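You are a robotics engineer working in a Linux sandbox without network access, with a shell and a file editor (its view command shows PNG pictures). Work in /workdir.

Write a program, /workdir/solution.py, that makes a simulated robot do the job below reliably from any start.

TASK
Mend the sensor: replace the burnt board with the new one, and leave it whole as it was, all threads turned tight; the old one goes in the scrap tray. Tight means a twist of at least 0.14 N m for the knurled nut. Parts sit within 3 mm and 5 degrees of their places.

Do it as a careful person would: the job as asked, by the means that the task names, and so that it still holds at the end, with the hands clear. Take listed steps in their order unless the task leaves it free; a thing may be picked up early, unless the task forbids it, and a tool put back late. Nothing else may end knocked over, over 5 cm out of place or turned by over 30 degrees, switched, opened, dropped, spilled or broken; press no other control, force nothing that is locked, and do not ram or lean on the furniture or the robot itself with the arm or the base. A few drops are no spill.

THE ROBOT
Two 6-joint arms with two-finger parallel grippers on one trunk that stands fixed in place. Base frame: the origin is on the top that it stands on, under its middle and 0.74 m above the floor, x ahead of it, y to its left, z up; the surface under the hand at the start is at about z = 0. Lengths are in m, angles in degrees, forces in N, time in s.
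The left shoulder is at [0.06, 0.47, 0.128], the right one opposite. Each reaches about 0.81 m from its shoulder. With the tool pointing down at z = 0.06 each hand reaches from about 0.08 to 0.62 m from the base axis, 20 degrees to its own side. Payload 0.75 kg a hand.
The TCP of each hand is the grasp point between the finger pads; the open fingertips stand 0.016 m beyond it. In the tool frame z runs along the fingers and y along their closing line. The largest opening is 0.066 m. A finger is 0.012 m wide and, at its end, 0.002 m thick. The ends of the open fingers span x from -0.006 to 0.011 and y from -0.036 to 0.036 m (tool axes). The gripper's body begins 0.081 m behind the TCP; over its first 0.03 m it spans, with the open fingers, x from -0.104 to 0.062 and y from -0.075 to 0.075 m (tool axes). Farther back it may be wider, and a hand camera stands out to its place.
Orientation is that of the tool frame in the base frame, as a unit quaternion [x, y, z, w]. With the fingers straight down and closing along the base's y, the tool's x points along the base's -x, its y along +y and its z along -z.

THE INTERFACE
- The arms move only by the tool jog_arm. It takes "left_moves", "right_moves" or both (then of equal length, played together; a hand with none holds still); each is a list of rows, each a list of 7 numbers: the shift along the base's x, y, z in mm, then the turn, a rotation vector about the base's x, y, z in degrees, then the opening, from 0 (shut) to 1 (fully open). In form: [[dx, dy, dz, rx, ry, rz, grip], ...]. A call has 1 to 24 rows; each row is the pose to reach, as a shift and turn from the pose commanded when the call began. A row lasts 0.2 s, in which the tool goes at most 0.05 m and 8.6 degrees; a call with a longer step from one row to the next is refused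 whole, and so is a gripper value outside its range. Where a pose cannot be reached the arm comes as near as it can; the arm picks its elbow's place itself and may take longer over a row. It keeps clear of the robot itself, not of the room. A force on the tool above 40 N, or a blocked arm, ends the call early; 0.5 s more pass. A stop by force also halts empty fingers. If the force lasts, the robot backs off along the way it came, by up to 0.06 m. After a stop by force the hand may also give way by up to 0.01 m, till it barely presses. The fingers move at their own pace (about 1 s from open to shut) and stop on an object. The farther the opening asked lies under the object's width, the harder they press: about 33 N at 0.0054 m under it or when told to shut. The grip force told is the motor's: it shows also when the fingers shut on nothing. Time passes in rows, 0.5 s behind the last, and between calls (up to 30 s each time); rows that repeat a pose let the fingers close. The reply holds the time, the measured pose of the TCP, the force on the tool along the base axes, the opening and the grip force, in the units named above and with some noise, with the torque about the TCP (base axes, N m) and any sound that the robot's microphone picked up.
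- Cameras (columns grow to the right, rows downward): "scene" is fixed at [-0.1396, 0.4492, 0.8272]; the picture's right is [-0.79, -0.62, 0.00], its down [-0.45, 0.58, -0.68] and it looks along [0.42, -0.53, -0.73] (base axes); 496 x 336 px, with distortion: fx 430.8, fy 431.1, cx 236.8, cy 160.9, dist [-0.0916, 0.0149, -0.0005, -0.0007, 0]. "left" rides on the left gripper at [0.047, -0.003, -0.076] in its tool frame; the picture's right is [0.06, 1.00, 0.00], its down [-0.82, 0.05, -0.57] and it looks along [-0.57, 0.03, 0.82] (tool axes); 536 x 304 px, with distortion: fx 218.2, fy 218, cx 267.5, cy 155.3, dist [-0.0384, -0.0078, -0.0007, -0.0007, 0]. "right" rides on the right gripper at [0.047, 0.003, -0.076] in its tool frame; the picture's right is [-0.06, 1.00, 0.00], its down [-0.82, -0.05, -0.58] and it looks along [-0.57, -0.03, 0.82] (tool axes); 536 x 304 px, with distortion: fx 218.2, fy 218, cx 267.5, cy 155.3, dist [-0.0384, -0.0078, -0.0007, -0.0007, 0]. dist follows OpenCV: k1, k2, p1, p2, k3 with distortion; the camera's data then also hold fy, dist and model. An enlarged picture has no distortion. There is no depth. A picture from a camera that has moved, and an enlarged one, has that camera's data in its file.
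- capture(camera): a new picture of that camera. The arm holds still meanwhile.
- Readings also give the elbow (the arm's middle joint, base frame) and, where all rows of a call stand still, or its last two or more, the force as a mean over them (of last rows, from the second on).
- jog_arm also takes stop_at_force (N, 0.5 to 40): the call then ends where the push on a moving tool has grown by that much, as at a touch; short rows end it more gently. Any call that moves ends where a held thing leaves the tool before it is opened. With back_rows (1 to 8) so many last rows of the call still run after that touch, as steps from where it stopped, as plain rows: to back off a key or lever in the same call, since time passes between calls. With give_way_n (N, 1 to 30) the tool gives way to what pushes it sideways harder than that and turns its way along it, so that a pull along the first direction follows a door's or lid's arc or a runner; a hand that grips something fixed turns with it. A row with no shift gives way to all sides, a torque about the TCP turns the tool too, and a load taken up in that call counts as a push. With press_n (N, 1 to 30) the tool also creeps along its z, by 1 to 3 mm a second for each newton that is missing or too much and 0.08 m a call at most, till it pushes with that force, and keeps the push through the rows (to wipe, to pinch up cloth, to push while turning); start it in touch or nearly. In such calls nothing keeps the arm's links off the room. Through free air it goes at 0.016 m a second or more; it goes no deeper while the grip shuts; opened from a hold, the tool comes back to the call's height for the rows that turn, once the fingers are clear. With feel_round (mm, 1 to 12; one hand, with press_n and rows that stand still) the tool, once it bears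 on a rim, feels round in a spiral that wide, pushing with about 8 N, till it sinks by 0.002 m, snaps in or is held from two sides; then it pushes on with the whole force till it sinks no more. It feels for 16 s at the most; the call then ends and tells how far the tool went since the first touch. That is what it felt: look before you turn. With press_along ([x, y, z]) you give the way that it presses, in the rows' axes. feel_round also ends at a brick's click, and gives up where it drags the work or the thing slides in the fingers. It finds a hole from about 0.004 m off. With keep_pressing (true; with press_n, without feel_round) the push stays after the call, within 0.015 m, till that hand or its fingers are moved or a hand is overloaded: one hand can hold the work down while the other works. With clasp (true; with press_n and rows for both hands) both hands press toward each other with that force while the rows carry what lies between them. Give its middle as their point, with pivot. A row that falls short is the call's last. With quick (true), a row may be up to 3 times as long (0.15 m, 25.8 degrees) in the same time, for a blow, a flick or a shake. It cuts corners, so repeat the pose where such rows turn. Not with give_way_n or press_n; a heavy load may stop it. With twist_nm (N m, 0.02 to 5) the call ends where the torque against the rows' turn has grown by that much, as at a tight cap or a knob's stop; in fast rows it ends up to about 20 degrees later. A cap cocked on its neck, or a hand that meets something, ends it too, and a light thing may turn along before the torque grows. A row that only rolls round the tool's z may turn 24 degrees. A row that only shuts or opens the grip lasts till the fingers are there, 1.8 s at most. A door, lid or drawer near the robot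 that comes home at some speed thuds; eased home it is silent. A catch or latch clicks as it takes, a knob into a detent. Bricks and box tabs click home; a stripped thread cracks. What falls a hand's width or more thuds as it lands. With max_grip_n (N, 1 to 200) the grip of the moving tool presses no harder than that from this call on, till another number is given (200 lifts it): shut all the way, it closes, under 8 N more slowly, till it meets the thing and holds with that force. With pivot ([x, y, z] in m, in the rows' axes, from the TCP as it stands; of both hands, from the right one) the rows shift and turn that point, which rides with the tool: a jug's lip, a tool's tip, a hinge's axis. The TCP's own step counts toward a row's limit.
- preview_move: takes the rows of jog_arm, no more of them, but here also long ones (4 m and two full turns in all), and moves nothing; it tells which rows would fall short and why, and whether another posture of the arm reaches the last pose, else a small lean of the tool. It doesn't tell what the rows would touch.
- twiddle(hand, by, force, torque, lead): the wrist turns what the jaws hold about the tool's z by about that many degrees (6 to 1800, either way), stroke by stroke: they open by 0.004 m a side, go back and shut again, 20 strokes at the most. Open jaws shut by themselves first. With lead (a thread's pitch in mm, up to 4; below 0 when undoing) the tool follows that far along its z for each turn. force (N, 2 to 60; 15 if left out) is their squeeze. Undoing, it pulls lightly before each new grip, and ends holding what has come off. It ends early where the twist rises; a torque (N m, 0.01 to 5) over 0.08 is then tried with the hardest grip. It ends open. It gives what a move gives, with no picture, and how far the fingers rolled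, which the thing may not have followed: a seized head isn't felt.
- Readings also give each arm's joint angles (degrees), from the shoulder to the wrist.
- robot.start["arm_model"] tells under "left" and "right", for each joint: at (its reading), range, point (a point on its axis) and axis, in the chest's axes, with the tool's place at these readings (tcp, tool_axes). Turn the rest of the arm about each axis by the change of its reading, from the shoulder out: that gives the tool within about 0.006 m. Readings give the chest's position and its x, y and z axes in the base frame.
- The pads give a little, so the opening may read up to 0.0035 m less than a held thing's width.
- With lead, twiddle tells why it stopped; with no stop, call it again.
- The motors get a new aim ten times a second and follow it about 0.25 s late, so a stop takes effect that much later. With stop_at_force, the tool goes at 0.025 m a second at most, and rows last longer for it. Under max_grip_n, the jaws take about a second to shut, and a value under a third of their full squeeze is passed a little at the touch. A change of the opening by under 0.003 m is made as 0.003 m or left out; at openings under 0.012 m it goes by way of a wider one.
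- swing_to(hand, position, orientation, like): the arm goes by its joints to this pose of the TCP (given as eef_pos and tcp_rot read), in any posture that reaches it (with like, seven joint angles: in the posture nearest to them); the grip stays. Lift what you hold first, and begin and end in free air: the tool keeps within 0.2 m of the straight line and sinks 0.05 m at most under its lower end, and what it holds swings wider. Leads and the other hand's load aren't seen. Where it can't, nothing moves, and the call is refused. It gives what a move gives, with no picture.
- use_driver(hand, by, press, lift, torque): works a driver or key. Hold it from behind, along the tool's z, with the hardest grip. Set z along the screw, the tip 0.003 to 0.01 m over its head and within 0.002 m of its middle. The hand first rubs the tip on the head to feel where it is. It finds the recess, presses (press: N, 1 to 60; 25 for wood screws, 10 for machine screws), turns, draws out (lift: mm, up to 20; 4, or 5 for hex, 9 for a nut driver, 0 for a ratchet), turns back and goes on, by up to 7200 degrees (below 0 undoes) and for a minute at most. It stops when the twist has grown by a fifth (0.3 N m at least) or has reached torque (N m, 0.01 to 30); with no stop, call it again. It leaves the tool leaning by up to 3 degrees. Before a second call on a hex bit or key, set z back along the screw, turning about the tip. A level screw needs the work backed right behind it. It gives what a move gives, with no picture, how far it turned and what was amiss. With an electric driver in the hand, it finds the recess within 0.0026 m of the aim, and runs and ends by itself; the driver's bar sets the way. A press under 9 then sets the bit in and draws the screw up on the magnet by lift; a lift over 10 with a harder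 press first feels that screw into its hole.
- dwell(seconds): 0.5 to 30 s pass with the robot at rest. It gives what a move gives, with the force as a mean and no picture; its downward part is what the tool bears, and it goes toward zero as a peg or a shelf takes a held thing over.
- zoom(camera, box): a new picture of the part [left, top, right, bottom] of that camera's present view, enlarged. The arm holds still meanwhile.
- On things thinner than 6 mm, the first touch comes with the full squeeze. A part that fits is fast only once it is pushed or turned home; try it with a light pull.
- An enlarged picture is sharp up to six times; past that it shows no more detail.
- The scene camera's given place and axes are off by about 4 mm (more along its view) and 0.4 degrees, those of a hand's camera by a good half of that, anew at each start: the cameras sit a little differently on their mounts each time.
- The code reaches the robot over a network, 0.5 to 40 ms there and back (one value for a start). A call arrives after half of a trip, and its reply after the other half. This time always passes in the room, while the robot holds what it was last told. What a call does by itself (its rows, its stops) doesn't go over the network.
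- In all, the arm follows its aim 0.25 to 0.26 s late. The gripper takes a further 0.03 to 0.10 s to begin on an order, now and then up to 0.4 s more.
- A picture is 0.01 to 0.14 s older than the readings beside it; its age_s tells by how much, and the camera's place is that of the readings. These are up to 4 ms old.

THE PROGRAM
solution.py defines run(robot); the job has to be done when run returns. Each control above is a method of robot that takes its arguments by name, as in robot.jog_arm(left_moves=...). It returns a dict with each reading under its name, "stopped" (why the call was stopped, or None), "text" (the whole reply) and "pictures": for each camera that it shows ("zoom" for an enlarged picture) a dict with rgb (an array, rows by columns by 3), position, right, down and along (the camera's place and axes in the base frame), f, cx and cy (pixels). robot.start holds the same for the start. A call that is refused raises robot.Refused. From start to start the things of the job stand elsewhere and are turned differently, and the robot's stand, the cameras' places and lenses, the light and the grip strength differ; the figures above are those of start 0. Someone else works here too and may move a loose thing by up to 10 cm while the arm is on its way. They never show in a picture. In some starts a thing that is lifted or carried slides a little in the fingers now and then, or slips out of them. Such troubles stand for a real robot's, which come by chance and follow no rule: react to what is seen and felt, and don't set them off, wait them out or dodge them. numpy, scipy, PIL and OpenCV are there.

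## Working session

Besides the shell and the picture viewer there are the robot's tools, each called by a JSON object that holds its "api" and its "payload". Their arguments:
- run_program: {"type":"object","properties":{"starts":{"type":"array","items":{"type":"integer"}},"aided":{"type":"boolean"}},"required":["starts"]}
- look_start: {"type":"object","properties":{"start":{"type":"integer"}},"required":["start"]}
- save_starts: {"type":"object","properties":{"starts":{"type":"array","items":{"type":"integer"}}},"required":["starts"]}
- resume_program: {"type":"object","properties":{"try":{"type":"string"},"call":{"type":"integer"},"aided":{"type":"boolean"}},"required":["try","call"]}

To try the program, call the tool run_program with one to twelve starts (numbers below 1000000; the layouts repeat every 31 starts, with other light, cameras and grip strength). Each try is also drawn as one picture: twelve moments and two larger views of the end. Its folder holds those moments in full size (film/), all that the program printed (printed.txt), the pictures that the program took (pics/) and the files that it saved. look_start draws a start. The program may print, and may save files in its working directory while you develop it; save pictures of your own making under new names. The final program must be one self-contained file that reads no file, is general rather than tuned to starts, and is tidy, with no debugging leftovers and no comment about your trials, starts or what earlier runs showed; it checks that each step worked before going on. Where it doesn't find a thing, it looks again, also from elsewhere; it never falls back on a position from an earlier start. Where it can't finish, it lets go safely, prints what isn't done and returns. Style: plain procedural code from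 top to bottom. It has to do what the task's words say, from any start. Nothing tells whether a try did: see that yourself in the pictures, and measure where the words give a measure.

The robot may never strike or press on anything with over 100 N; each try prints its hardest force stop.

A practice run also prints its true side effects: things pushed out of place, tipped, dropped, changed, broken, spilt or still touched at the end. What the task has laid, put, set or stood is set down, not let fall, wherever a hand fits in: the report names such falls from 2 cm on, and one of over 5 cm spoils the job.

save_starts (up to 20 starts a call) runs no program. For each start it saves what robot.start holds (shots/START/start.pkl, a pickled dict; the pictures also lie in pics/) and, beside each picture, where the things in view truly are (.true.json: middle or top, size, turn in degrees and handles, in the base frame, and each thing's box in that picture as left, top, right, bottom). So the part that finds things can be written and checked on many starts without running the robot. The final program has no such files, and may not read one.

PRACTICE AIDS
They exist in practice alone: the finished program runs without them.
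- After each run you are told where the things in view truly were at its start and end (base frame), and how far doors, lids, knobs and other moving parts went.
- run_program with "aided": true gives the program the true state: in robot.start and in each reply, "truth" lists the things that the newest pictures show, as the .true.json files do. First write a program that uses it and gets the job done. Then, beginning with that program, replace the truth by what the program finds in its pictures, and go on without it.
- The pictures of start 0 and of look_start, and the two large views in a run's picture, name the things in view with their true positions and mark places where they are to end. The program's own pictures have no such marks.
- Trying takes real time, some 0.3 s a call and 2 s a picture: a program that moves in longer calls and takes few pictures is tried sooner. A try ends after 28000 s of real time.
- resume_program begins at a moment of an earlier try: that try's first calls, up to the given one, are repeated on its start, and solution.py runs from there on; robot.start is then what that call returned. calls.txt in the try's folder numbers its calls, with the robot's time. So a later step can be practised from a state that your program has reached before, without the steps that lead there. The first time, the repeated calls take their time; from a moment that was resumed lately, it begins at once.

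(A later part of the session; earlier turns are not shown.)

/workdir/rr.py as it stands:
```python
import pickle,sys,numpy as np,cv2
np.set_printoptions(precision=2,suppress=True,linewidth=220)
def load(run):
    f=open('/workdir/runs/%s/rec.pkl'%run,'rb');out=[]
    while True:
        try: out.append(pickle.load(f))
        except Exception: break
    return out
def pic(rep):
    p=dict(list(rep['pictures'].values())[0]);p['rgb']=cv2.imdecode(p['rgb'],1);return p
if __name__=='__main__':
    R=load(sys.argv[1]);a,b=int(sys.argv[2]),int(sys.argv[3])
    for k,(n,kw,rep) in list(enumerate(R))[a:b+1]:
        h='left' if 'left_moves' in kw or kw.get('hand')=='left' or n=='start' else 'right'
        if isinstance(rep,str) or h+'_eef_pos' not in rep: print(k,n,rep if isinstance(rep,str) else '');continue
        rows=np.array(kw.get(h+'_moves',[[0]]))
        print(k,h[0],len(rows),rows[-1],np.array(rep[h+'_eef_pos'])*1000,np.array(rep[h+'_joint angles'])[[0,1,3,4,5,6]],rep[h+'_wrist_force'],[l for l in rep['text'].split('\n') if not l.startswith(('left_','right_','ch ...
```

{"api": "run_program", "payload": {"starts": [332,626,631,632,634,640,643,645,628,630,641,649], "aided": true}}

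```text
start 332: the program ran to its end; ended at 1059 s after 893 calls; force stops 0; side effects: none; picture: runs/040_start332/film.png
truly, at the start (base frame, m): sensor base middle [0.195, -0.071, 0.041], turned -93.0 degrees; board middle [0.308, 0.287, 0.008], turned -91.0 degrees; lamp frame middle [0.195, -0.071, 0.036], turned -93.0 degrees; acrylic window middle [0.195, -0.071, 0.047], turned -93.0 degrees; gel carrier middle [0.195, -0.071, 0.06], turned -93.0 degrees; sensor bezel middle [0.195, -0.071, 0.063], turned -93.0 degrees; knurled nut middle [0.197, -0.033, 0.073], turned -93.0 degrees; knurled nut middle [0.193, -0.108, 0.073], turned -93.0 degrees; burnt board middle [0.195, -0.071, 0.028], turned -93.0 degrees; scrap top [0.327, -0.144, 0.004], turned -83.0 degrees; scrap tray middle [0.327, -0.144, 0.013], turned -83.0 degrees; touch sensor leaflet middle [0.547, -0.029, 0.133], turned -103.0 degrees
truly, at the end (base frame, m): sensor base middle [0.195, -0.071, 0.041], turned -93.0 degrees; board middle [0.195, -0.07, 0.027], turned -93.0 degrees; lamp frame middle [0.195, -0.071, 0.036], turned -94.0 degrees; acrylic window middle [0.195, -0.071, 0.047], turned -93.0 degrees; gel carrier middle [0.195, -0.07, 0.06], turned -94.0 degrees; sensor bezel middle [0.195, -0.07, 0.063], turned -94.0 degrees; knurled nut middle [0.197, -0.033, 0.073], turned -130.0 degrees; knurled nut middle [0.193, -0.109, 0.073], turned -140.0 degrees; burnt board middle [0.328, -0.145, 0.012], turned -83.0 degrees; scrap top [0.327, -0.144, 0.004], turned -83.0 degrees; backdrop cloth middle [0.324, 0.508, 0.02], its own corners [[0.223, 0.583, 0.005], [0.269, 0.487, 0.001], [0.374, 0.417, 0.001], [0.364, 0.628, 0.001]], 28% lying open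; scrap tray middle [0.327, -0.144, 0.013], turned -83.0 degrees
The sensor is mended, both nuts are tight and the burnt board is in the scrap tray.

start 626: the program ran to its end; ended at 1096 s after 977 calls; force stops 10, the hardest at 55 N; side effects: gs bezel is still touched; gs nut0 is still touched; picture: runs/040_start626/film.png
truly, at the start (base frame, m): sensor base middle [0.159, -0.037, 0.041], turned -143.0 degrees; board middle [0.304, 0.295, 0.008], turned -92.0 degrees; lamp frame middle [0.159, -0.037, 0.036], turned -143.0 degrees; acrylic window middle [0.159, -0.037, 0.047], turned -143.0 degrees; gel carrier middle [0.159, -0.037, 0.06], turned -143.0 degrees; sensor bezel middle [0.159, -0.037, 0.063], turned -143.0 degrees; knurled nut middle [0.189, -0.014, 0.073], turned -143.0 degrees; knurled nut middle [0.128, -0.06, 0.073], turned -143.0 degrees; burnt board middle [0.159, -0.037, 0.028], turned -143.0 degrees; scrap top [0.334, -0.193, 0.004], turned -60.0 degrees; touch sensor leaflet middle [0.547, 0.061, 0.133], turned -92.0 degrees; scrap tray middle [0.334, -0.193, 0.013], turned -60.0 degrees
truly, at the end (base frame, m): sensor base middle [0.064, -0.191, 0.041], turned -144.0 degrees; board middle [0.063, -0.191, 0.028], turned -144.0 degrees; lamp frame middle [0.064, -0.192, 0.036], turned -144.0 degrees; acrylic window middle [0.064, -0.191, 0.047], turned -144.0 degrees; gel carrier middle [0.064, -0.19, 0.06], turned -144.0 degrees; sensor bezel middle [0.064, -0.19, 0.063], turned -144.0 degrees; knurled nut middle [0.094, -0.169, 0.073], turned 104.0 degrees; knurled nut middle [0.018, -0.341, 0.009], turned -125.0 degrees; burnt board middle [0.336, -0.198, 0.012], turned -60.0 degrees; scrap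 top [0.336, -0.199, 0.004], turned -60.0 degrees; scrap tray middle [0.336, -0.199, 0.013], turned -60.0 degrees; backdrop cloth middle [0.324, 0.508, 0.02], its own corners [[0.223, 0.583, 0.005], [0.269, 0.487, 0.001], [0.374, 0.417, 0.001], [0.364, 0.628, 0.001]], 28% lying open
Trying again: the window slipped from the fingers
Trying again: the far nut slipped from the fingers
Trying again: the sensor no longer stands where it did
Trying again: the far nut met something where it was to be set down
Trying again: the far nut met something where it was to be set down
Trying again: the right arm was stopped on its way
Trying again: the right arm was stopped on its way
Trying again: the right arm was stopped on its way
Stopped: too many mishaps with the far nut. Not done: the far nut is not on the sensor.
In clearing the hands: the right arm was stopped on its way
In clearing the hands: the right arm was stopped on its way
In clearing the hands: the right arm was stopped on its way

start 631: the program ran to its end; ended at 1096 s after 960 calls; force stops 0; side effects: none; picture: runs/040_start631/film.png
truly, at the start (base frame, m): sensor base middle [0.154, -0.038, 0.041], turned -113.0 degrees; board middle [0.305, 0.312, 0.008], turned -89.0 degrees; lamp frame middle [0.154, -0.038, 0.036], turned -113.0 degrees; acrylic window middle [0.154, -0.038, 0.047], turned -113.0 degrees; gel carrier middle [0.154, -0.038, 0.06], turned -113.0 degrees; sensor bezel middle [0.154, -0.038, 0.063], turned -113.0 degrees; knurled nut middle [0.168, -0.002, 0.073], turned -113.0 degrees; knurled nut middle [0.139, -0.073, 0.073], turned -113.0 degrees; burnt board middle [0.154, -0.038, 0.028], turned -113.0 degrees; scrap top [0.288, -0.193, 0.004], turned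 -90.0 degrees; touch sensor leaflet middle [0.55, 0.076, 0.133], turned -107.0 degrees; scrap tray middle [0.288, -0.193, 0.013], turned -90.0 degrees
truly, at the end (base frame, m): sensor base middle [0.154, -0.038, 0.041], turned -113.0 degrees; board middle [0.154, -0.039, 0.027], turned -113.0 degrees; lamp frame middle [0.155, -0.038, 0.036], turned -113.0 degrees; acrylic window middle [0.155, -0.038, 0.047], turned -113.0 degrees; gel carrier middle [0.154, -0.038, 0.06], turned -114.0 degrees; sensor bezel middle [0.154, -0.038, 0.063], turned -114.0 degrees; knurled nut middle [0.169, -0.003, 0.073], turned -169.0 degrees; knurled nut middle [0.139, -0.073, 0.073], turned 95.0 degrees; burnt board middle [0.289, -0.194, 0.012], turned -90.0 degrees; scrap top [0.289, -0.193, 0.004], turned -90.0 degrees; backdrop cloth middle [0.324, 0.508, 0.02], its own corners [[0.223, 0.583, 0.005], [0.269, 0.487, 0.001], [0.374, 0.417, 0.001], [0.364, 0.628, 0.001]], 28% lying open; scrap tray middle [0.289, -0.193, 0.013], turned -90.0 degrees
Trying again: the fingers did not get the far nut
Trying again: the fingers did not get the far nut
The sensor is mended, both nuts are tight and the burnt board is in the scrap tray.

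start 632: the program ran to its end; ended at 1140 s after 943 calls; force stops 0; side effects: none; picture: runs/040_start632/film.png
truly, at the start (base frame, m): sensor base middle [0.157, 0.077, 0.041], turned -126.0 degrees; board middle [0.321, 0.244, 0.008], turned -105.0 degrees; lamp frame middle [0.157, 0.077, 0.036], turned -126.0 degrees; acrylic window middle [0.157, 0.077, 0.047], turned -126.0 degrees; gel carrier middle [0.157, 0.077, 0.06], turned -126.0 degrees; sensor bezel middle [0.157, 0.077, 0.063], turned -126.0 degrees; knurled nut middle [0.179, 0.108, 0.073], turned -126.0 degrees; knurled nut middle [0.134, 0.046, 0.073], turned -126.0 degrees; burnt board middle [0.157, 0.077, 0.028], turned -126.0 degrees; scrap top [0.301, -0.188, 0.004], turned -129.0 degrees; scrap tray middle [0.301, -0.188, 0.013], turned -129.0 degrees; touch sensor leaflet middle [0.54, 0.126, 0.133], turned -89.0 degrees; backdrop cloth middle [0.324, 0.458, 0.02], its own corners [[0.223, 0.533, 0.005], [0.269, 0.437, 0.001], [0.374, 0.367, 0.001], [0.364, 0.578, 0.001]], 28% lying open
truly, at the end (base frame, m): sensor base middle [0.155, 0.078, 0.041], turned -126.0 degrees; board middle [0.155, 0.077, 0.027], turned -126.0 degrees; lamp frame middle [0.154, 0.078, 0.036], turned -127.0 degrees; acrylic window middle [0.155, 0.078, 0.047], turned -127.0 degrees; gel carrier middle [0.155, 0.078, 0.06], turned -127.0 degrees; sensor bezel middle [0.156, 0.079, 0.063], turned -127.0 degrees; knurled nut middle [0.178, 0.109, 0.073], turned 120.0 degrees; knurled nut middle [0.133, 0.048, 0.073], turned 120.0 degrees; burnt board middle [0.301, -0.189, 0.012], turned -129.0 degrees; scrap top [0.301, -0.188, 0.004], turned -129.0 degrees; backdrop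 cloth middle [0.324, 0.458, 0.02], its own corners [[0.223, 0.533, 0.005], [0.269, 0.437, 0.001], [0.374, 0.367, 0.001], [0.364, 0.578, 0.001]], 28% lying open; scrap tray middle [0.301, -0.188, 0.013], turned -129.0 degrees
Trying again: the bezel slipped from the fingers
The sensor is mended, both nuts are tight and the burnt board is in the scrap tray.

start 634: the program ran to its end; ended at 1073 s after 921 calls; force stops 0; side effects: none; picture: runs/040_start634/film.png
truly, at the start (base frame, m): sensor base middle [0.135, -0.045, 0.041], turned -103.0 degrees; board middle [0.293, 0.282, 0.008], turned -94.0 degrees; lamp frame middle [0.135, -0.045, 0.036], turned -103.0 degrees; acrylic window middle [0.135, -0.045, 0.047], turned -103.0 degrees; gel carrier middle [0.135, -0.045, 0.06], turned -103.0 degrees; sensor bezel middle [0.135, -0.045, 0.063], turned -103.0 degrees; knurled nut middle [0.144, -0.008, 0.073], turned -103.0 degrees; knurled nut middle [0.127, -0.082, 0.073], turned -103.0 degrees; burnt board middle [0.135, -0.045, 0.028], turned -103.0 degrees; scrap top [0.296, -0.206, 0.004], turned -107.0 degrees; touch sensor leaflet middle [0.518, 0.016, 0.133], turned -97.0 degrees; scrap tray middle [0.296, -0.206, 0.013], turned -107.0 degrees
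truly, at the end (base frame, m): sensor base middle [0.136, -0.046, 0.041], turned -104.0 degrees; board middle [0.135, -0.045, 0.027], turned -104.0 degrees; lamp frame middle [0.136, -0.045, 0.036], turned -104.0 degrees; acrylic window middle [0.136, -0.045, 0.047], turned -104.0 degrees; gel carrier middle [0.136, -0.045, 0.06], turned -104.0 degrees; sensor bezel middle [0.135, -0.045, 0.063], turned -104.0 degrees; knurled nut middle [0.145, -0.009, 0.073], turned -175.0 degrees; knurled nut middle [0.127, -0.083, 0.073], turned -175.0 degrees; burnt board middle [0.295, -0.206, 0.012], turned -107.0 degrees; scrap top [0.296, -0.206, 0.004], turned -107.0 degrees; backdrop cloth middle [0.324, 0.508, 0.02], its own corners [[0.223, 0.583, 0.005], [0.269, 0.487, 0.001], [0.374, 0.417, 0.001], [0.364, 0.628, 0.001]], 28% lying open; scrap tray middle [0.296, -0.206, 0.013], turned -107.0 degrees
The sensor is mended, both nuts are tight and the burnt board is in the scrap tray.

start 640: the program ran to its end; ended at 1143 s after 1004 calls; force stops 0; side effects: none; picture: runs/040_start640/film.png
truly, at the start (base frame, m): sensor base middle [0.345, 0.093, 0.041], turned -76.0 degrees; board middle [0.285, 0.286, 0.008], turned -82.0 degrees; lamp frame middle [0.345, 0.093, 0.036], turned -76.0 degrees; acrylic window middle [0.345, 0.093, 0.047], turned -76.0 degrees; gel carrier middle [0.345, 0.093, 0.06], turned -76.0 degrees; sensor bezel middle [0.345, 0.093, 0.063], turned -76.0 degrees; knurled nut middle [0.336, 0.13, 0.073], turned -76.0 degrees; knurled nut middle [0.354, 0.057, 0.073], turned -76.0 degrees; burnt board middle [0.345, 0.093, 0.028], turned -76.0 degrees; scrap top [0.277, -0.201, 0.004], turned -74.0 degrees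; scrap tray middle [0.277, -0.201, 0.013], turned -74.0 degrees; touch sensor leaflet middle [0.548, 0.039, 0.133], turned -98.0 degrees; backdrop cloth middle [0.324, 0.508, 0.02], its own corners [[0.223, 0.583, 0.005], [0.269, 0.487, 0.001], [0.374, 0.417, 0.001], [0.364, 0.628, 0.001]], 28% lying open
truly, at the end (base frame, m): sensor base middle [0.344, 0.094, 0.041], turned -77.0 degrees; board middle [0.343, 0.094, 0.027], turned -77.0 degrees; lamp frame middle [0.343, 0.094, 0.036], turned -77.0 degrees; acrylic window middle [0.343, 0.094, 0.047], turned -77.0 degrees; gel carrier middle [0.344, 0.093, 0.06], turned -77.0 degrees; sensor bezel middle [0.345, 0.093, 0.063], turned -77.0 degrees; knurled nut middle [0.335, 0.131, 0.073], turned -160.0 degrees; knurled nut middle [0.353, 0.057, 0.073], turned -173.0 degrees; burnt board middle [0.275, -0.202, 0.012], turned -74.0 degrees; scrap top [0.274, -0.202, 0.004], turned -74.0 degrees; backdrop cloth middle [0.324, 0.508, 0.02], its own corners [[0.223, 0.583, 0.005], [0.269, 0.487, 0.001], [0.374, 0.417, 0.001], [0.364, 0.628, 0.001]], 28% lying open; scrap tray middle [0.274, -0.202, 0.013], turned -74.0 degrees
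The sensor is mended, both nuts are tight and the burnt board is in the scrap tray.

start 643: the program ran to its end; ended at 1242 s after 1097 calls; force stops 0; side effects: none; picture: runs/040_start643/film.png
truly, at the start (base frame, m): sensor base middle [0.359, 0.052, 0.041], turned -98.0 degrees; board middle [0.324, 0.235, 0.008], turned -97.0 degrees; lamp frame middle [0.359, 0.052, 0.036], turned -98.0 degrees; acrylic window middle [0.359, 0.052, 0.047], turned -98.0 degrees; gel carrier middle [0.359, 0.052, 0.06], turned -98.0 degrees; sensor bezel middle [0.359, 0.052, 0.063], turned -98.0 degrees; knurled nut middle [0.364, 0.09, 0.073], turned -98.0 degrees; knurled nut middle [0.354, 0.014, 0.073], turned -98.0 degrees; burnt board middle [0.359, 0.052, 0.028], turned -98.0 degrees; scrap top [0.331, -0.285, 0.004], turned -78.0 degrees; touch sensor leaflet middle [0.534, 0.042, 0.133], turned -93.0 degrees; scrap tray middle [0.331, -0.285, 0.013], turned -78.0 degrees; backdrop cloth middle [0.324, 0.458, 0.02], its own corners [[0.223, 0.533, 0.005], [0.269, 0.437, 0.001], [0.374, 0.367, 0.001], [0.364, 0.578, 0.001]], 28% lying open
truly, at the end (base frame, m): sensor base middle [0.355, 0.05, 0.041], turned -101.0 degrees; board middle [0.355, 0.05, 0.027], turned -101.0 degrees; lamp frame middle [0.355, 0.05, 0.036], turned -101.0 degrees; acrylic window middle [0.355, 0.05, 0.047], turned -101.0 degrees; gel carrier middle [0.355, 0.05, 0.06], turned -101.0 degrees; sensor bezel middle [0.355, 0.05, 0.063], turned -101.0 degrees; knurled nut middle [0.362, 0.087, 0.073], turned 135.0 degrees; knurled nut middle [0.347, 0.013, 0.073], turned 70.0 degrees; burnt board middle [0.332, -0.285, 0.012], turned -78.0 degrees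; scrap top [0.331, -0.285, 0.004], turned -78.0 degrees; backdrop cloth middle [0.324, 0.458, 0.02], its own corners [[0.223, 0.533, 0.005], [0.269, 0.437, 0.001], [0.374, 0.367, 0.001], [0.364, 0.578, 0.001]], 28% lying open; scrap tray middle [0.331, -0.285, 0.013], turned -78.0 degrees
Trying again: the sensor is not to be seen
The sensor is mended, both nuts are tight and the burnt board is in the scrap tray.

start 645: the program ran to its end; ended at 1070 s after 939 calls; force stops 0; side effects: none; picture: runs/040_start645/film.png
truly, at the start (base frame, m): sensor base middle [0.136, -0.071, 0.041], turned -126.0 degrees; board middle [0.309, 0.211, 0.008], turned -95.0 degrees; lamp frame middle [0.136, -0.071, 0.036], turned -126.0 degrees; acrylic window middle [0.136, -0.071, 0.047], turned -126.0 degrees; gel carrier middle [0.136, -0.071, 0.06], turned -126.0 degrees; sensor bezel middle [0.136, -0.071, 0.063], turned -126.0 degrees; knurled nut middle [0.158, -0.04, 0.073], turned -126.0 degrees; knurled nut middle [0.114, -0.102, 0.073], turned -126.0 degrees; burnt board middle [0.136, -0.071, 0.028], turned -126.0 degrees; scrap top [0.293, -0.248, 0.004], turned -88.0 degrees; backdrop cloth middle [0.324, 0.408, 0.02], its own corners [[0.223, 0.483, 0.005], [0.269, 0.387, 0.001], [0.374, 0.317, 0.001], [0.364, 0.528, 0.001]], 28% lying open; scrap tray middle [0.293, -0.248, 0.013], turned -88.0 degrees
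truly, at the end (base frame, m): sensor base middle [0.137, -0.074, 0.041], turned -126.0 degrees; board middle [0.137, -0.074, 0.027], turned -126.0 degrees; lamp frame middle [0.137, -0.073, 0.036], turned -126.0 degrees; acrylic window middle [0.138, -0.073, 0.047], turned -126.0 degrees; gel carrier middle [0.137, -0.073, 0.06], turned -126.0 degrees; sensor bezel middle [0.137, -0.073, 0.063], turned -126.0 degrees; knurled nut middle [0.16, -0.043, 0.073], turned 143.0 degrees; knurled nut middle [0.115, -0.104, 0.073], turned 149.0 degrees; burnt board middle [0.292, -0.249, 0.012], turned -88.0 degrees; scrap top [0.293, -0.248, 0.004], turned -88.0 degrees; backdrop cloth middle [0.324, 0.408, 0.02], its own corners [[0.223, 0.483, 0.005], [0.269, 0.387, 0.001], [0.374, 0.317, 0.001], [0.364, 0.528, 0.001]], 28% lying open; scrap tray middle [0.293, -0.248, 0.013], turned -88.0 degrees
The sensor is mended, both nuts are tight and the burnt board is in the scrap tray.

start 628: the program ran to its end; ended at 1114 s after 985 calls; force stops 0; side effects: none; picture: runs/040_start628/film.png
truly, at the start (base frame, m): sensor base middle [0.156, 0.015, 0.041], turned -130.0 degrees; board middle [0.332, 0.251, 0.008], turned -107.0 degrees; lamp frame middle [0.156, 0.015, 0.036], turned -130.0 degrees; acrylic window middle [0.156, 0.015, 0.047], turned -130.0 degrees; gel carrier middle [0.156, 0.015, 0.06], turned -130.0 degrees; sensor bezel middle [0.156, 0.015, 0.063], turned -130.0 degrees; knurled nut middle [0.18, 0.044, 0.073], turned -130.0 degrees; knurled nut middle [0.131, -0.014, 0.073], turned -130.0 degrees; burnt board middle [0.156, 0.015, 0.028], turned -130.0 degrees; scrap top [0.299, -0.201, 0.004], turned -113.0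 degrees; scrap tray middle [0.299, -0.201, 0.013], turned -113.0 degrees; touch sensor leaflet middle [0.53, 0.041, 0.133], turned -97.0 degrees; backdrop cloth middle [0.324, 0.508, 0.02], its own corners [[0.223, 0.583, 0.005], [0.269, 0.487, 0.001], [0.374, 0.417, 0.001], [0.364, 0.628, 0.001]], 28% lying open
truly, at the end (base frame, m): sensor base middle [0.157, 0.013, 0.041], turned -128.0 degrees; board middle [0.157, 0.013, 0.027], turned -128.0 degrees; lamp frame middle [0.157, 0.013, 0.036], turned -128.0 degrees; acrylic window middle [0.157, 0.013, 0.047], turned -128.0 degrees; gel carrier middle [0.157, 0.013, 0.06], turned -128.0 degrees; sensor bezel middle [0.157, 0.013, 0.063], turned -128.0 degrees; knurled nut middle [0.181, 0.043, 0.073], turned 148.0 degrees; knurled nut middle [0.134, -0.017, 0.073], turned 135.0 degrees; burnt board middle [0.298, -0.2, 0.012], turned -113.0 degrees; scrap top [0.299, -0.201, 0.004], turned -113.0 degrees; backdrop cloth middle [0.324, 0.508, 0.02], its own corners [[0.223, 0.583, 0.005], [0.269, 0.487, 0.001], [0.374, 0.417, 0.001], [0.364, 0.628, 0.001]], 28% lying open; scrap tray middle [0.299, -0.201, 0.013], turned -113.0 degrees
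The sensor is mended, both nuts are tight and the burnt board is in the scrap tray.

start 630: the program ran to its end; ended at 1118 s after 973 calls; force stops 0; side effects: none; picture: runs/040_start630/film.png
truly, at the start (base frame, m): sensor base middle [0.149, -0.041, 0.041], turned -134.0 degrees; board middle [0.291, 0.3, 0.008], turned -92.0 degrees; lamp frame middle [0.149, -0.041, 0.036], turned -134.0 degrees; acrylic window middle [0.149, -0.041, 0.047], turned -134.0 degrees; gel carrier middle [0.149, -0.041, 0.06], turned -134.0 degrees; sensor bezel middle [0.149, -0.041, 0.063], turned -134.0 degrees; knurled nut middle [0.176, -0.014, 0.073], turned -134.0 degrees; knurled nut middle [0.123, -0.069, 0.073], turned -134.0 degrees; burnt board middle [0.149, -0.041, 0.028], turned -134.0 degrees; scrap top [0.282, -0.213, 0.004], turned -100.0 degrees; backdrop cloth middle [0.324, 0.508, 0.02], its own corners [[0.223, 0.583, 0.005], [0.269, 0.487, 0.001], [0.374, 0.417, 0.001], [0.364, 0.628, 0.001]], 28% lying open; scrap tray middle [0.282, -0.213, 0.013], turned -100.0 degrees; touch sensor leaflet middle [0.529, 0.148, 0.133], turned -100.0 degrees
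truly, at the end (base frame, m): sensor base middle [0.151, -0.044, 0.041], turned -136.0 degrees; board middle [0.151, -0.044, 0.027], turned -137.0 degrees; lamp frame middle [0.151, -0.043, 0.036], turned -137.0 degrees; acrylic window middle [0.151, -0.044, 0.047], turned -136.0 degrees; gel carrier middle [0.151, -0.043, 0.06], turned -137.0 degrees; sensor bezel middle [0.15, -0.044, 0.063], turned -136.0 degrees; knurled nut middle [0.178, -0.018, 0.073], turned 144.0 degrees; knurled nut middle [0.123, -0.07, 0.073], turned 112.0 degrees; burnt board middle [0.281, -0.213, 0.012], turned -100.0 degrees; scrap top [0.282, -0.213, 0.004], turned -100.0 degrees; backdrop cloth middle [0.324, 0.508, 0.02], its own corners [[0.223, 0.583, 0.005], [0.269, 0.487, 0.001], [0.374, 0.417, 0.001], [0.364, 0.628, 0.001]], 28% lying open; scrap tray middle [0.282, -0.213, 0.013], turned -100.0 degrees
Trying again: the bezel slipped from the fingers
The sensor is mended, both nuts are tight and the burnt board is in the scrap tray.

start 641: the program ran to its end; ended at 1159 s after 1001 calls; force stops 0; side effects: none; picture: runs/040_start641/film.png
truly, at the start (base frame, m): sensor base middle [0.181, 0.034, 0.041], turned -140.0 degrees; board middle [0.332, 0.323, 0.008], turned -88.0 degrees; lamp frame middle [0.181, 0.034, 0.036], turned -140.0 degrees; acrylic window middle [0.181, 0.034, 0.047], turned -140.0 degrees; gel carrier middle [0.181, 0.034, 0.06], turned -140.0 degrees; sensor bezel middle [0.181, 0.034, 0.063], turned -140.0 degrees; knurled nut middle [0.21, 0.058, 0.073], turned -140.0 degrees; knurled nut middle [0.152, 0.009, 0.073], turned -140.0 degrees; burnt board middle [0.181, 0.034, 0.028], turned -140.0 degrees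; scrap top [0.301, -0.14, 0.004], turned -93.0 degrees; scrap tray middle [0.301, -0.14, 0.013], turned -93.0 degrees; touch sensor leaflet middle [0.545, -0.027, 0.133], turned -76.0 degrees; backdrop cloth middle [0.324, 0.508, 0.02], its own corners [[0.223, 0.583, 0.005], [0.269, 0.487, 0.001], [0.374, 0.417, 0.001], [0.364, 0.628, 0.001]], 28% lying open
truly, at the end (base frame, m): sensor base middle [0.179, 0.038, 0.041], turned -138.0 degrees; board middle [0.18, 0.038, 0.027], turned -139.0 degrees; lamp frame middle [0.18, 0.038, 0.036], turned -138.0 degrees; acrylic window middle [0.179, 0.038, 0.047], turned -139.0 degrees; gel carrier middle [0.179, 0.038, 0.06], turned -139.0 degrees; sensor bezel middle [0.179, 0.037, 0.063], turned -139.0 degrees; knurled nut middle [0.208, 0.063, 0.073], turned 98.0 degrees; knurled nut middle [0.151, 0.013, 0.073], turned 160.0 degrees; burnt board middle [0.302, -0.14, 0.012], turned -93.0 degrees; scrap top [0.301, -0.14, 0.004], turned -93.0 degrees; backdrop cloth middle [0.324, 0.508, 0.02], its own corners [[0.223, 0.583, 0.005], [0.269, 0.487, 0.001], [0.374, 0.417, 0.001], [0.364, 0.628, 0.001]], 28% lying open; scrap tray middle [0.301, -0.14, 0.013], turned -93.0 degrees
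Trying again: the bezel slipped from the fingers
Trying again: the fingers did not get the far nut
The sensor is mended, both nuts are tight and the burnt board is in the scrap tray.

start 649: the program ran to its end; ended at 1137 s after 979 calls; force stops 0; side effects: none; picture: runs/040_start649/film.png
truly, at the start (base frame, m): sensor base middle [0.221, 0.038, 0.041], turned -93.0 degrees; board middle [0.309, 0.316, 0.008], turned -85.0 degrees; lamp frame middle [0.221, 0.038, 0.036], turned -93.0 degrees; acrylic window middle [0.221, 0.038, 0.047], turned -93.0 degrees; gel carrier middle [0.221, 0.038, 0.06], turned -93.0 degrees; sensor bezel middle [0.221, 0.038, 0.063], turned -93.0 degrees; knurled nut middle [0.224, 0.075, 0.073], turned -93.0 degrees; knurled nut middle [0.219, 0.0, 0.073], turned -93.0 degrees; burnt board middle [0.221, 0.038, 0.028], turned -93.0 degrees; scrap top [0.331, -0.131, 0.004], turned -107.0 degrees; scrap tray middle [0.331, -0.131, 0.013], turned -107.0 degrees; touch sensor leaflet middle [0.549, 0.121, 0.133], turned -85.0 degrees; backdrop cloth middle [0.324, 0.508, 0.02], its own corners [[0.223, 0.583, 0.005], [0.269, 0.487, 0.001], [0.374, 0.417, 0.001], [0.364, 0.628, 0.001]], 28% lying open
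truly, at the end (base frame, m): sensor base middle [0.221, 0.039, 0.041], turned -93.0 degrees; board middle [0.222, 0.039, 0.027], turned -94.0 degrees; lamp frame middle [0.222, 0.038, 0.036], turned -93.0 degrees; acrylic window middle [0.221, 0.039, 0.047], turned -93.0 degrees; gel carrier middle [0.221, 0.039, 0.06], turned -93.0 degrees; sensor bezel middle [0.221, 0.04, 0.063], turned -93.0 degrees; knurled nut middle [0.223, 0.077, 0.073], turned 163.0 degrees; knurled nut middle [0.22, 0.001, 0.073], turned -178.0 degrees; burnt board middle [0.332, -0.13, 0.012], turned -107.0 degrees; scrap top [0.331, -0.131, 0.004], turned -107.0 degrees; backdrop cloth middle [0.324, 0.508, 0.02], its own corners [[0.223, 0.583, 0.005], [0.269, 0.487, 0.001], [0.374, 0.417, 0.001], [0.364, 0.628, 0.001]], 28% lying open; scrap tray middle [0.331, -0.131, 0.013], turned -107.0 degrees
The sensor is mended, both nuts are tight and the burnt board is in the scrap tray.
```

```bash
cd /workdir; n=$(grep -n "STEP 14" runs/040_start626/log.txt | cut -d: -f1); tail -n +$n runs/040_start626/log.txt | cut -c1-200 | head -130
```

```text
[775 892] STEP 14 fasten far nut
[778 894]    rec 0.78 n703 (0.7 -1.5 0.2 -0.7 0.2 0.4) tilt 0.7
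[780 895]    rec 0.79 n696 (-0.6 -0.6 0.5 -0.7 0.5 -0.0) tilt 0.9
[780 895]  located right sensor (160.7 -40.8 0.7 36.0) [(160, -39, 0, -144.0, 0)] {'near nut': np.float64(68.6)} 6
[783 898]    rec 0.89 n96 (-0.1 0.0 -0.3 0.0 1.0 -0.0) tilt 1.0
[785 899]    rec 0.87 n95 (-0.4 0.7 0.1 0.0 0.5 0.0) tilt 0.5
[785 899]  located right far nut (249.5 -88.7 -0.1 -116.6) [(191, -17, 67, 106.0, 0), (248, -88, 0, 160.0, 0)]  6
[785 899]   down (248.2 -91.4 20.9) open 42
[786 900]   settle True (-1.0 0.6 3.8 -0.3 -0.1 0.0)
[787 902]   go z5 (0.0 0.8 1.2 0.1 -0.0 -0.2) F(0.9 1.6 3.3) Tz0.01 w41.3 
[788 902]   settle True (0.3 0.0 -0.8 0.1 -0.2 -0.1)
[790 905]   shut far nut (249.3 -90.8 20.1) F(3.0 3.2 -0.8) Tz0.01 w18.3 
[791 906]   go z19 (0.2 -0.1 -1.6 -0.2 0.1 -0.1) F(-0.3 0.6 -5.8) Tz0.00 w18.3 
[792 908] PRINT Trying again: the far nut slipped from the fingers
[797 912]    rec 0.77 n702 (-0.1 -0.9 0.5 -0.8 0.1 -0.1) tilt 0.8
[797 912]    rec 0.71 n732 (-0.1 -0.9 0.5 -0.8 0.2 -0.1) tilt 0.8
[798 913]   go z96 (0.6 0.6 -6.8 -0.9 0.4 -0.0) F(0.6 1.7 2.9) Tz0.01 w65.9 
[799 913]    rec 0.78 n696 (-0.2 -0.8 0.2 -0.8 0.5 0.1) tilt 0.9
[799 913]    rec 0.73 n719 (-0.2 -0.9 0.4 -0.8 -0.2 0.1) tilt 0.8
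[801 914]    rec 0.86 n561 (0.4 -0.7 -0.0 -0.8 -0.4 0.0) tilt 0.9
[801 914]    rec 0.19 n95 (-0.0 0.0 -2.9 0.0 0.0 0.0) tilt 0.9
[801 914]    rec 0.30 n94 (-2.4 -0.5 -1.3 0.0 -0.0 0.0) tilt 0.9
[801 914]  watch far nut False 0.0 (160.7 -40.3 0.3 36.0) [(160, -39, 0, -144.0, 0)] [67, 0]
[801 914]  located right sensor (160.7 -40.3 0.3 36.0) [(160, -39, 0, -144.0, 0)] {'near nut': np.float64(68.6)} 6
[804 917]    rec 0.12 n94 (-8.5 -29.6 1.8 -0.0 0.0 0.0) tilt 0.0
[806 918]    cand [('0.88', '(174.1 -133.2)'), ('0.35', '(499.9 166.9)'), ('0.33', '(191.1 33.1)'), ('0.32', '(222.9 -37.6)')]
[808 920]    rec 0.80 n96 (-1.1 -0.1 -2.3 -0.0 -0.2 0.0) tilt 0.2
[810 921]    rec 0.80 n94 (-0.7 -0.4 -0.1 -0.2 -0.1 0.0) tilt 0.2
[810 921]  located right far nut (175.9 -132.8 -2.4 -180.0) [(191, -17, 67, 106.0, 0), (174, -131, 0, 7.0, 180)]  6
[810 921]   down (175.0 -135.6 18.6) open 42
[811 922]   settle True (0.1 -0.0 3.5 -0.0 -0.0 -0.3)
[812 924]   go z3 (0.4 0.7 0.4 0.5 0.1 -0.1) F(-0.4 1.9 2.4) Tz0.05 w42.1 
[812 924]   settle True (0.4 0.7 0.4 0.5 0.1 -0.1)
[814 926]   shut far nut (175.7 -134.6 18.9) F(-0.4 0.4 -0.4) Tz-0.03 w17.5 
[815 927]   go z18 (0.3 -1.4 -0.7 0.0 -0.3 0.0) F(-1.2 0.7 -5.3) Tz-0.03 w17.5 
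[818 930]    rec 0.87 n377 (-0.6 -1.0 0.9 -0.8 0.7 0.1) tilt 1.0
[818 930]  glanced sensor
[820 931]    rec 0.51 n60 (-1.0 0.2 -0.4 0.2 0.8 -0.0) tilt 0.7
[820 931]   grasp True (-2.6 0.2 -21.7 0.6 0.3 0.4) [(191, -17, 67, 106.0, 0), (128, -62, 99, -29.0, 180)] [(160, -39, 0, -144.0, 0)]
[829 939]   settle False (0.8 0.1 0.4 -0.2 -0.2 0.4)
[829 939]   from (128.8 -63.9 108.5)
[830 940]   swing 97.0 (128.7 -65.3 96.9) F(-0.4 1.3 2.1) Tz0.01 w17.5 
[831 940]    rec 0.41 n60 (-0.0 -0.0 0.1 -0.1 0.1 -0.0) tilt 1.1
[831 940]   grasp True (-2.6 0.2 -21.6 0.5 0.4 0.4) [(191, -17, 67, 106.0, 0), (129, -62, 78, -28.0, 178)] [(160, -39, 0, -144.0, 0)]
[832 942]   go z74 (0.9 0.2 0.0 -0.4 -0.2 0.1) F(-0.4 -1.8 3.5) Tz0.02 w17.5 
[833 944]   go z98 (0.6 0.8 -1.4 0.0 -0.1 -0.6) F(1.3 0.0 -4.2) Tz-0.05 w17.5 
[835 944]    rec 0.47 n60 (-0.1 0.0 -0.1 0.1 0.1 0.0) tilt 0.5
[835 944]   grasp True (-2.7 0.2 -21.8 0.5 0.5 0.4) [(191, -17, 67, 106.0, 0), (130, -60, 99, -29.0, 179)] [(160, -39, 0, -144.0, 0)]
[839 948]   settle True (-0.2 0.2 0.2 0.0 -0.0 -0.2)
[839 948]   from (127.8 -63.7 108.3)
[841 951]   swing 97.1 (128.8 -61.9 100.5) F(-1.6 -5.9 7.4) Tz0.00 w17.5 
[842 951]    rec 0.43 n60 (0.0 0.0 -0.0 0.1 -0.1 -0.0) tilt 0.7
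[842 951]   grasp True (-2.7 0.2 -21.8 0.6 0.4 0.4) [(191, -17, 67, 106.0, 0), (129, -59, 82, -29.0, 179)] [(160, -39, 0, -144.0, 0)]
[843 952]   go z74 (0.8 3.3 10.7 1.3 -0.3 0.4) F(-0.8 3.6 9.7) Tz0.04 w17.5 
[844 954]   go z98 (0.5 -0.2 -0.1 0.1 -0.1 -0.1) F(0.3 0.5 -4.3) Tz-0.02 w17.5 
[846 954]    rec 0.52 n60 (-0.1 -0.0 -0.0 -0.2 0.1 0.0) tilt 0.3
[846 954]   grasp True (-2.7 0.2 -21.8 0.5 0.5 0.4) [(191, -17, 67, 106.0, 0), (128, -62, 100, -28.0, 179)] [(160, -39, 0, -144.0, 0)]
[855 962]   settle False (0.0 0.6 -0.1 -0.4 -0.3 -0.1)
[855 962]   from (127.0 -64.0 108.0)
[857 965]   swing 97.2 (127.0 -63.6 100.5) F(-1.2 -8.1 10.8) Tz0.03 w17.5 
[858 965]    rec 0.34 n61 (-0.0 0.0 -0.1 -0.0 0.1 0.0) tilt 0.8
[858 965]    rec 0.53 n61 (-0.2 0.1 -3.4 -0.3 -10.5 0.0) tilt 10.9
[858 965]   grasp True (-3.0 0.3 -25.2 0.2 -10.0 0.4) [(191, -17, 67, 106.0, 0), (127, -61, 82, -29.0, 178)] [(160, -39, 0, -144.0, 0)]
[859 967]   go z98 (-0.2 -2.1 -1.5 -0.7 -0.1 0.2) F(0.3 0.4 -5.8) Tz0.02 w17.5 
[861 968]    rec 0.44 n61 (0.2 -0.0 -0.1 -0.1 -1.8 0.0) tilt 2.0
[861 968]   grasp True (-2.7 0.3 -25.2 0.2 -11.9 0.4) [(191, -17, 67, 106.0, 0), (125, -63, 101, -29.0, 171)] [(160, -39, 0, -144.0, 0)]
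[863 970]   settle True (-0.1 -0.5 -1.0 -0.1 0.1 -0.3)
[863 970]   from (124.3 -66.6 109.5)
[864 972]   swing 99.5 (124.1 -67.5 99.0) F(-1.1 -2.0 2.9) Tz0.01 w17.5 
[865 972]    rec 0.54 n61 (-0.0 -0.1 -0.0 -0.3 0.0 0.0) tilt 0.5
[865 972]   grasp True (-2.7 0.2 -25.3 -0.2 -11.8 0.3) [(191, -17, 67, 106.0, 0), (126, -63, 79, -29.0, 169)] [(160, -39, 0, -144.0, 0)]
[866 973]   go z77 (1.9 0.1 0.3 -0.2 -0.3 -0.1) F(0.0 -1.1 5.8) Tz-0.04 w17.5 
[867 975]   go z100 (0.1 1.3 -0.9 0.3 -0.2 0.2) F(0.1 0.1 -4.6) Tz0.04 w17.5 
[869 976]    rec 0.44 n59 (0.9 -0.1 2.1 -0.2 2.0 -0.0) tilt 2.5
[869 976]   grasp True (-2.2 0.1 -23.0 -0.4 -9.8 0.3) [(191, -17, 67, 106.0, 0), (127, -62, 100, -29.0, 168)] [(160, -39, 0, -144.0, 0)]
[877 982]   settle True (-0.3 -0.5 0.3 -0.1 -0.1 -0.1)
[877 982]   from (125.3 -67.2 109.0)
[878 984]   swing 97.7 (125.9 -67.1 98.4) F(0.0 -2.6 4.6) Tz-0.04 w17.5 
[879 984]    rec 0.49 n60 (-0.0 0.1 -0.5 -0.2 -0.7 0.0) tilt 1.0
[879 984]   grasp True (-2.2 0.2 -23.5 -0.6 -10.5 0.3) [(191, -17, 67, 106.0, 0), (128, -63, 79, -29.0, 171)] [(160, -39, 0, -144.0, 0)]
[880 985]   go z75 (1.8 1.0 -0.3 0.0 -0.0 -0.3) F(-0.3 1.3 4.4) Tz-0.03 w17.5 
[881 987]   go z99 (-1.3 0.1 -1.1 -0.2 0.1 0.1) F(0.3 0.8 -4.8) Tz0.02 w17.5 
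[883 988]    rec 0.45 n60 (-0.4 -0.1 -0.6 -0.2 -0.5 0.0) tilt 0.7
[883 988]   grasp True (-2.4 0.1 -24.2 -0.8 -10.9 0.3) [(191, -17, 67, 106.0, 0), (127, -62, 98, -29.0, 170)] [(160, -39, 0, -144.0, 0)]
[887 991]   settle True (-0.4 -0.3 -0.9 -0.0 -0.2 0.0)
[887 991]   from (122.9 -65.4 108.7)
[888 993]   swing 98.6 (123.5 -63.7 100.5) F(-0.8 -2.3 2.0) Tz-0.01 w17.5 
[889 993]    rec 0.42 n61 (-0.3 -0.0 -0.5 0.1 0.5 -0.0) tilt 0.8
[889 993]   grasp True (-2.6 0.1 -24.7 -0.7 -10.4 0.3) [(191, -17, 67, 106.0, 0), (126, -60, 80, -29.0, 169)] [(160, -39, 0, -144.0, 0)]
[890 994]   go z76 (0.4 2.6 7.5 0.7 -0.5 0.1) F(-1.2 -2.6 17.1) Tz-0.02 w17.5 
[895 998]    rec 0.79 n703 (-0.4 -0.8 0.1 -0.4 0.2 0.1) tilt 0.5
[895 998]    rec 0.72 n740 (-0.2 -0.8 0.8 -0.7 -1.1 -0.0) tilt 1.3
[897 1000]    rec 0.77 n698 (-0.2 -1.1 0.3 -0.8 0.5 -0.1) tilt 0.9
[897 1000]    rec 0.73 n721 (-0.1 -1.1 0.5 -0.8 -0.4 -0.1) tilt 0.9
[899 1001]    rec 0.84 n561 (0.4 -0.6 0.2 -0.8 -0.4 0.1) tilt 0.9
[899 1001]    rec 0.17 n95 (-0.0 0.0 -3.6 -0.0 0.0 -0.0) tilt 0.9
[899 1001]    rec 0.25 n96 (0.5 3.9 0.3 0.0 0.0 -0.0) tilt 0.8
[899 1001]  watch far nut False 0.0 (160.7 -40.2 0.3 36.0) [(160, -39, 0, -144.0, 0)] [67, 63]
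[899 1001]  located right sensor (160.7 -40.2 0.3 36.0) [(160, -39, 0, -144.0, 0)] {'near nut': np.float64(68.6)} 6
[902 1004]    rec 0.47 n95 (6.1 -2.9 -6.2 0.2 -0.1 0.0) tilt 0.2
[902 1004]  askew far nut False [(191, -17, 67, 106.0, 0), (123, -54, 63, 30.0, 90)]
[904 1005]    cand [('0.52', '(216.3 26.6)'), ('0.47', '(225.1 -35.1)'), ('0.47', '(220.1 33.5)'), ('0.36', '(130.4 -16.5)')]
[906 1007]    rec 0.12 n97 (12.7 3.6 -0.3 0.1 -0.0 -0.0) tilt 0.1
[908 1008]    rec 0.35 n97 (2.3 4.2 -0.6 0.0 0.1 0.0) tilt 0.1
[908 1008]  askew far nut False [(191, -17, 67, 106.0, 0), (123, -54, 63, 30.0, 90)]
[922 1023]    cand [('0.75', '(496.6 -5.1)'), ('0.73', '(495.9 -73.9)'), ('0.42', '(98.1 -68.8)')]
[922 1023]    cand [('0.53', '(193.9 -17.2)'), ('0.50', '(497.2 -72.3)')]
[922 1023]    cand [('0.76', '(191.3 -4.3)'), ('0.41', '(496.9 -69.9)'), ('0.39', '(220.3 -35.5)'), ('0.38', '(497.9 146.9)')]
[922 1023]    cand [('0.71', '(495.0 -64.4)'), ('0.63', '(495.9 3.9)'), ('0.61', '(181.9 1.2)'), ('0.39', '(97.6 -45.7)')]
[922 1023]    cand [('0.83', '(173.6 -4.5)'), ('0.39', '(88.5 -52.0)'), ('0.36', '(220.7 -37.5)'), ('0.32', '(9.1 2.3)')]
[922 1023]    cand [('0.42', '(85.7 -64.3)'), ('0.37', '(136.3 -98.3)'), ('0.36', '(219.2 -35.4)'), ('0.35', '(88.9 -62.5)')]
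[924 1031]   go z140 (0.7 4.7 -9.9 -2.1 0.5 -0.1) F(1.0 1.8 3.6) Tz0.01 w65.5 
[925 1031]    rec 0.23 n96 (-14.3 -7.5 5.4 -0.2 0.3 0.0) tilt 0.3
[925 1031]  askew far nut False [(191, -17, 67, 106.0, 0), (123, -54, 63, 30.0, 90)]
[925 1031]    cand [('0.77', '(192.0 -18.1)'), ('0.52', '(209.7 12.9)'), ('0.48', '(217.6 -43.2)'), ('0.42', '(215.0 24.4)'), ('0.40', '(206.5 -54.3)')]
[925 1031]    cand [('0.93', '(189.4 -20.1)'), ('0.44', '(123.9 -59.7)'), ('0.40', '(107.1 -66.7)'), ('0.36', '(5.8 -31.7)'), ('0.34', '(220.2 -38.8)'), ('0.31', '(21.3 -30.0)')]
[925 1031]    cand [('0.93', '(189.6 -20.1)')]
[925 1031]    cand [('0.85', '(190.1 -20.2)'), ('0.33', '(212.3 -47.7)'), ('0.32', '(215.3 -45.0)')]
[925 1031]    cand [('0.75', '(190.9 -21.5)'), ('0.31', '(122.4 -55.9)')]
[925 1031]    cand [('0.76', '(190.7 -19.8)'), ('0.37', '(121.3 -59.4)'), ('0.34', '(95.8 -53.6)')]
[925 1031]    cand [('0.88', '(189.6 -19.6)'), ('0.41', '(84.7 -64.3)'), ('0.35', '(141.1 -96.0)'), ('0.33', '(95.9 -63.8)'), ('0.33', '(119.6 -60.6)')]
[927 1035]    rec 0.83 n94 (-1.5 -1.8 0.1 -0.3 -0.0 0.0) tilt 0.5
[929 1036]    rec 0.84 n96 (-0.4 -0.1 -0.0 -0.1 0.0 -0.0) tilt 0.7
[929 1036]  askew far nut (191.4 -18.4 67.3 0.0 0.0) [(191, -17, 67, 106.0, 0), (123, -54, 63, 30.0, 90)]
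[929 1036]  located right far nut (191.4 -18.4 67.3 180.0) [(191, -17, 67, 106.0, 0), (123, -54, 63, 30.0, 90)]  6
[929 1036]   down (190.6 -21.2 88.3) open 42
[931 1038]   settle True (-0.3 0.0 2.6 -0.1 -0.0 0.0)
[932 1040]   go z72 (0.5 1.1 0.5 0.3 -0.2 0.1) F(0.8 0.3 2.4) Tz-0.01 w41.7 
[936 1043]   settle True (0.2 0.4 -0.5 0.6 -0.2 0.1)
[938 1045]   shut far nut (191.1 -20.6 87.8) F(-0.6 -0.7 0.4) Tz0.03 w17.9 
```

View /workdir/runs/040_start626/film.png

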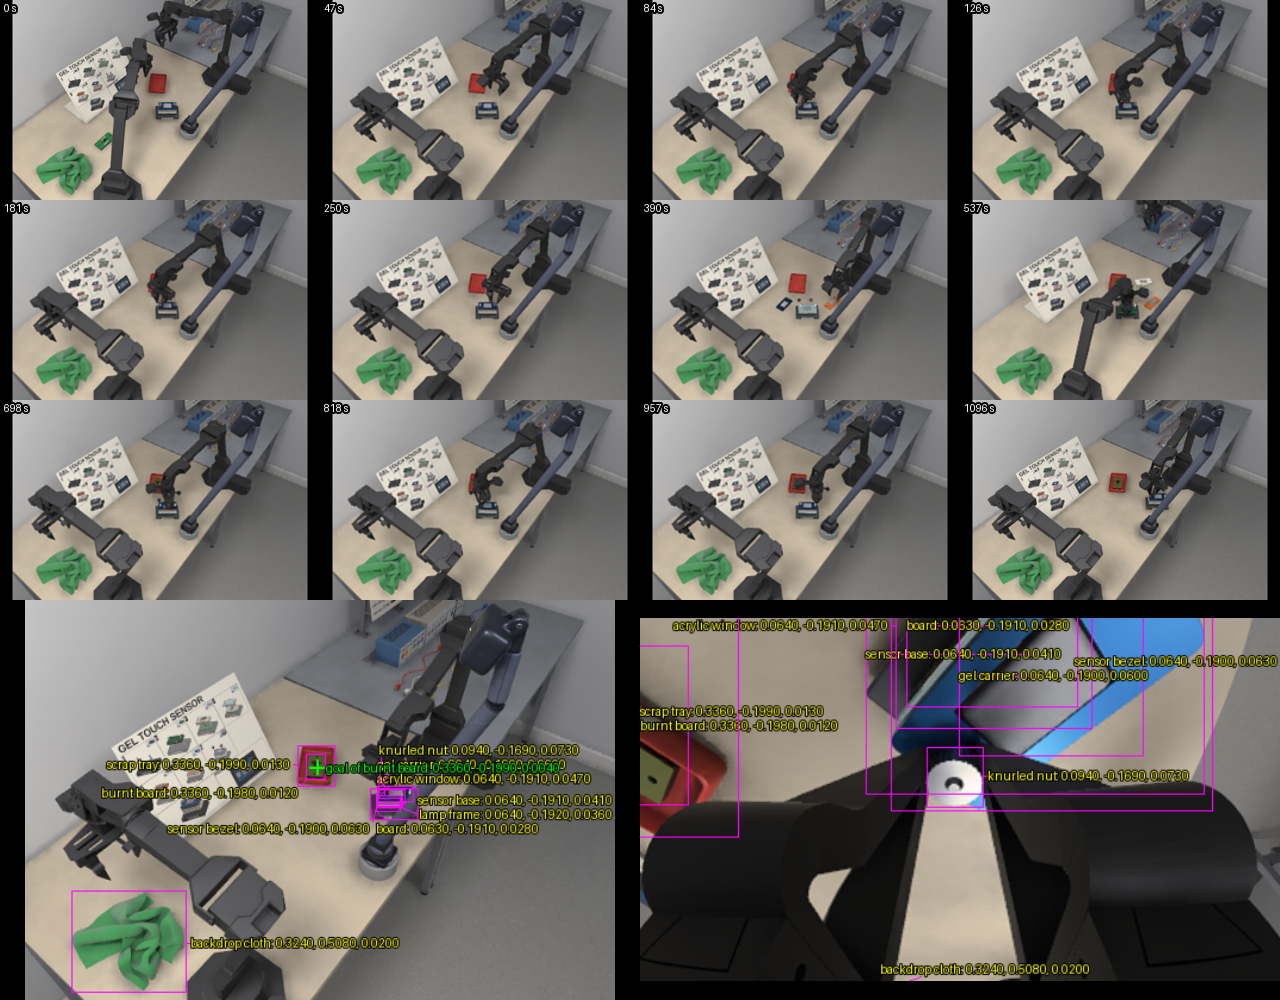

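```bash
cd /workdir && cat t6.py; grep -c "slipped" runs/0[2-4]*/printed.txt | awk -F: '{n++; s+=$2; if($2>0)k++} END {print n" runs", s" slips", k" with slips"}'; cat runs/0[2-4]*/printed.txt | grep slipped | sort | uniq -c; timeout 500 python3 t6.py 2>&1 | grep -i nut | cut -c1-220
```

```text
import rr,glob,os,re,sys,numpy as np
TN={'new board':'board','window':'acrylic window','bezel':'sensor bezel','near nut':'knurled nut','far nut':'knurled nut'}
for f in sorted(glob.glob('runs/%s_*/log.txt'%sys.argv[1])):
    run=f.split('/')[1];L=open(f).read().split('\n');R=None
    for l in L:
        m=re.match(r'\[(\d+) .*the (.*) slipped from',l)
        if not m: continue
        R=R or rr.load(run);n=int(m.group(1));name=TN.get(m.group(2),m.group(2))
        side='left' if 'left_moves' in R[n][1] else 'right'
        print(run,n,m.group(2),(R[n][2]['stopped'] or '')[:20],'rows',len(R[n][1][side+'_moves']))
        print('     ',[(k,round(R[k][2]['time_s'],1),(np.array(R[k][2][side+'_eef_pos'])*1000).round().astype(int).tolist(),round(R[k][2][side+'_grip_width']*1000)) for k in range(n-5,n+1) if R[k][0]=='jog_arm'])
        for k in range(n+1,min(n+60,len(R))):
            T=[t for t in (R[k][2].get('truth') or []) if t['name'] in(name,'sensor base')] if R[k][0] in('zoom','capture') else []
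            if any(t['name']==name for t in T): print('      lands',[(t['name'],[round(1000*c) for c in t['centre']],t['yaw'],t['tilt']) for t in T]);break
86 runs 24 slips 22 with slips
      8 Trying again: the bezel slipped from the fingers
      2 Trying again: the burnt board slipped from the fingers
      1 Trying again: the far nut slipped from the fingers
      8 Trying again: the gel carrier slipped from the fingers
      1 Trying again: the new board slipped from the fingers
      4 Trying again: the window slipped from the fingers
```

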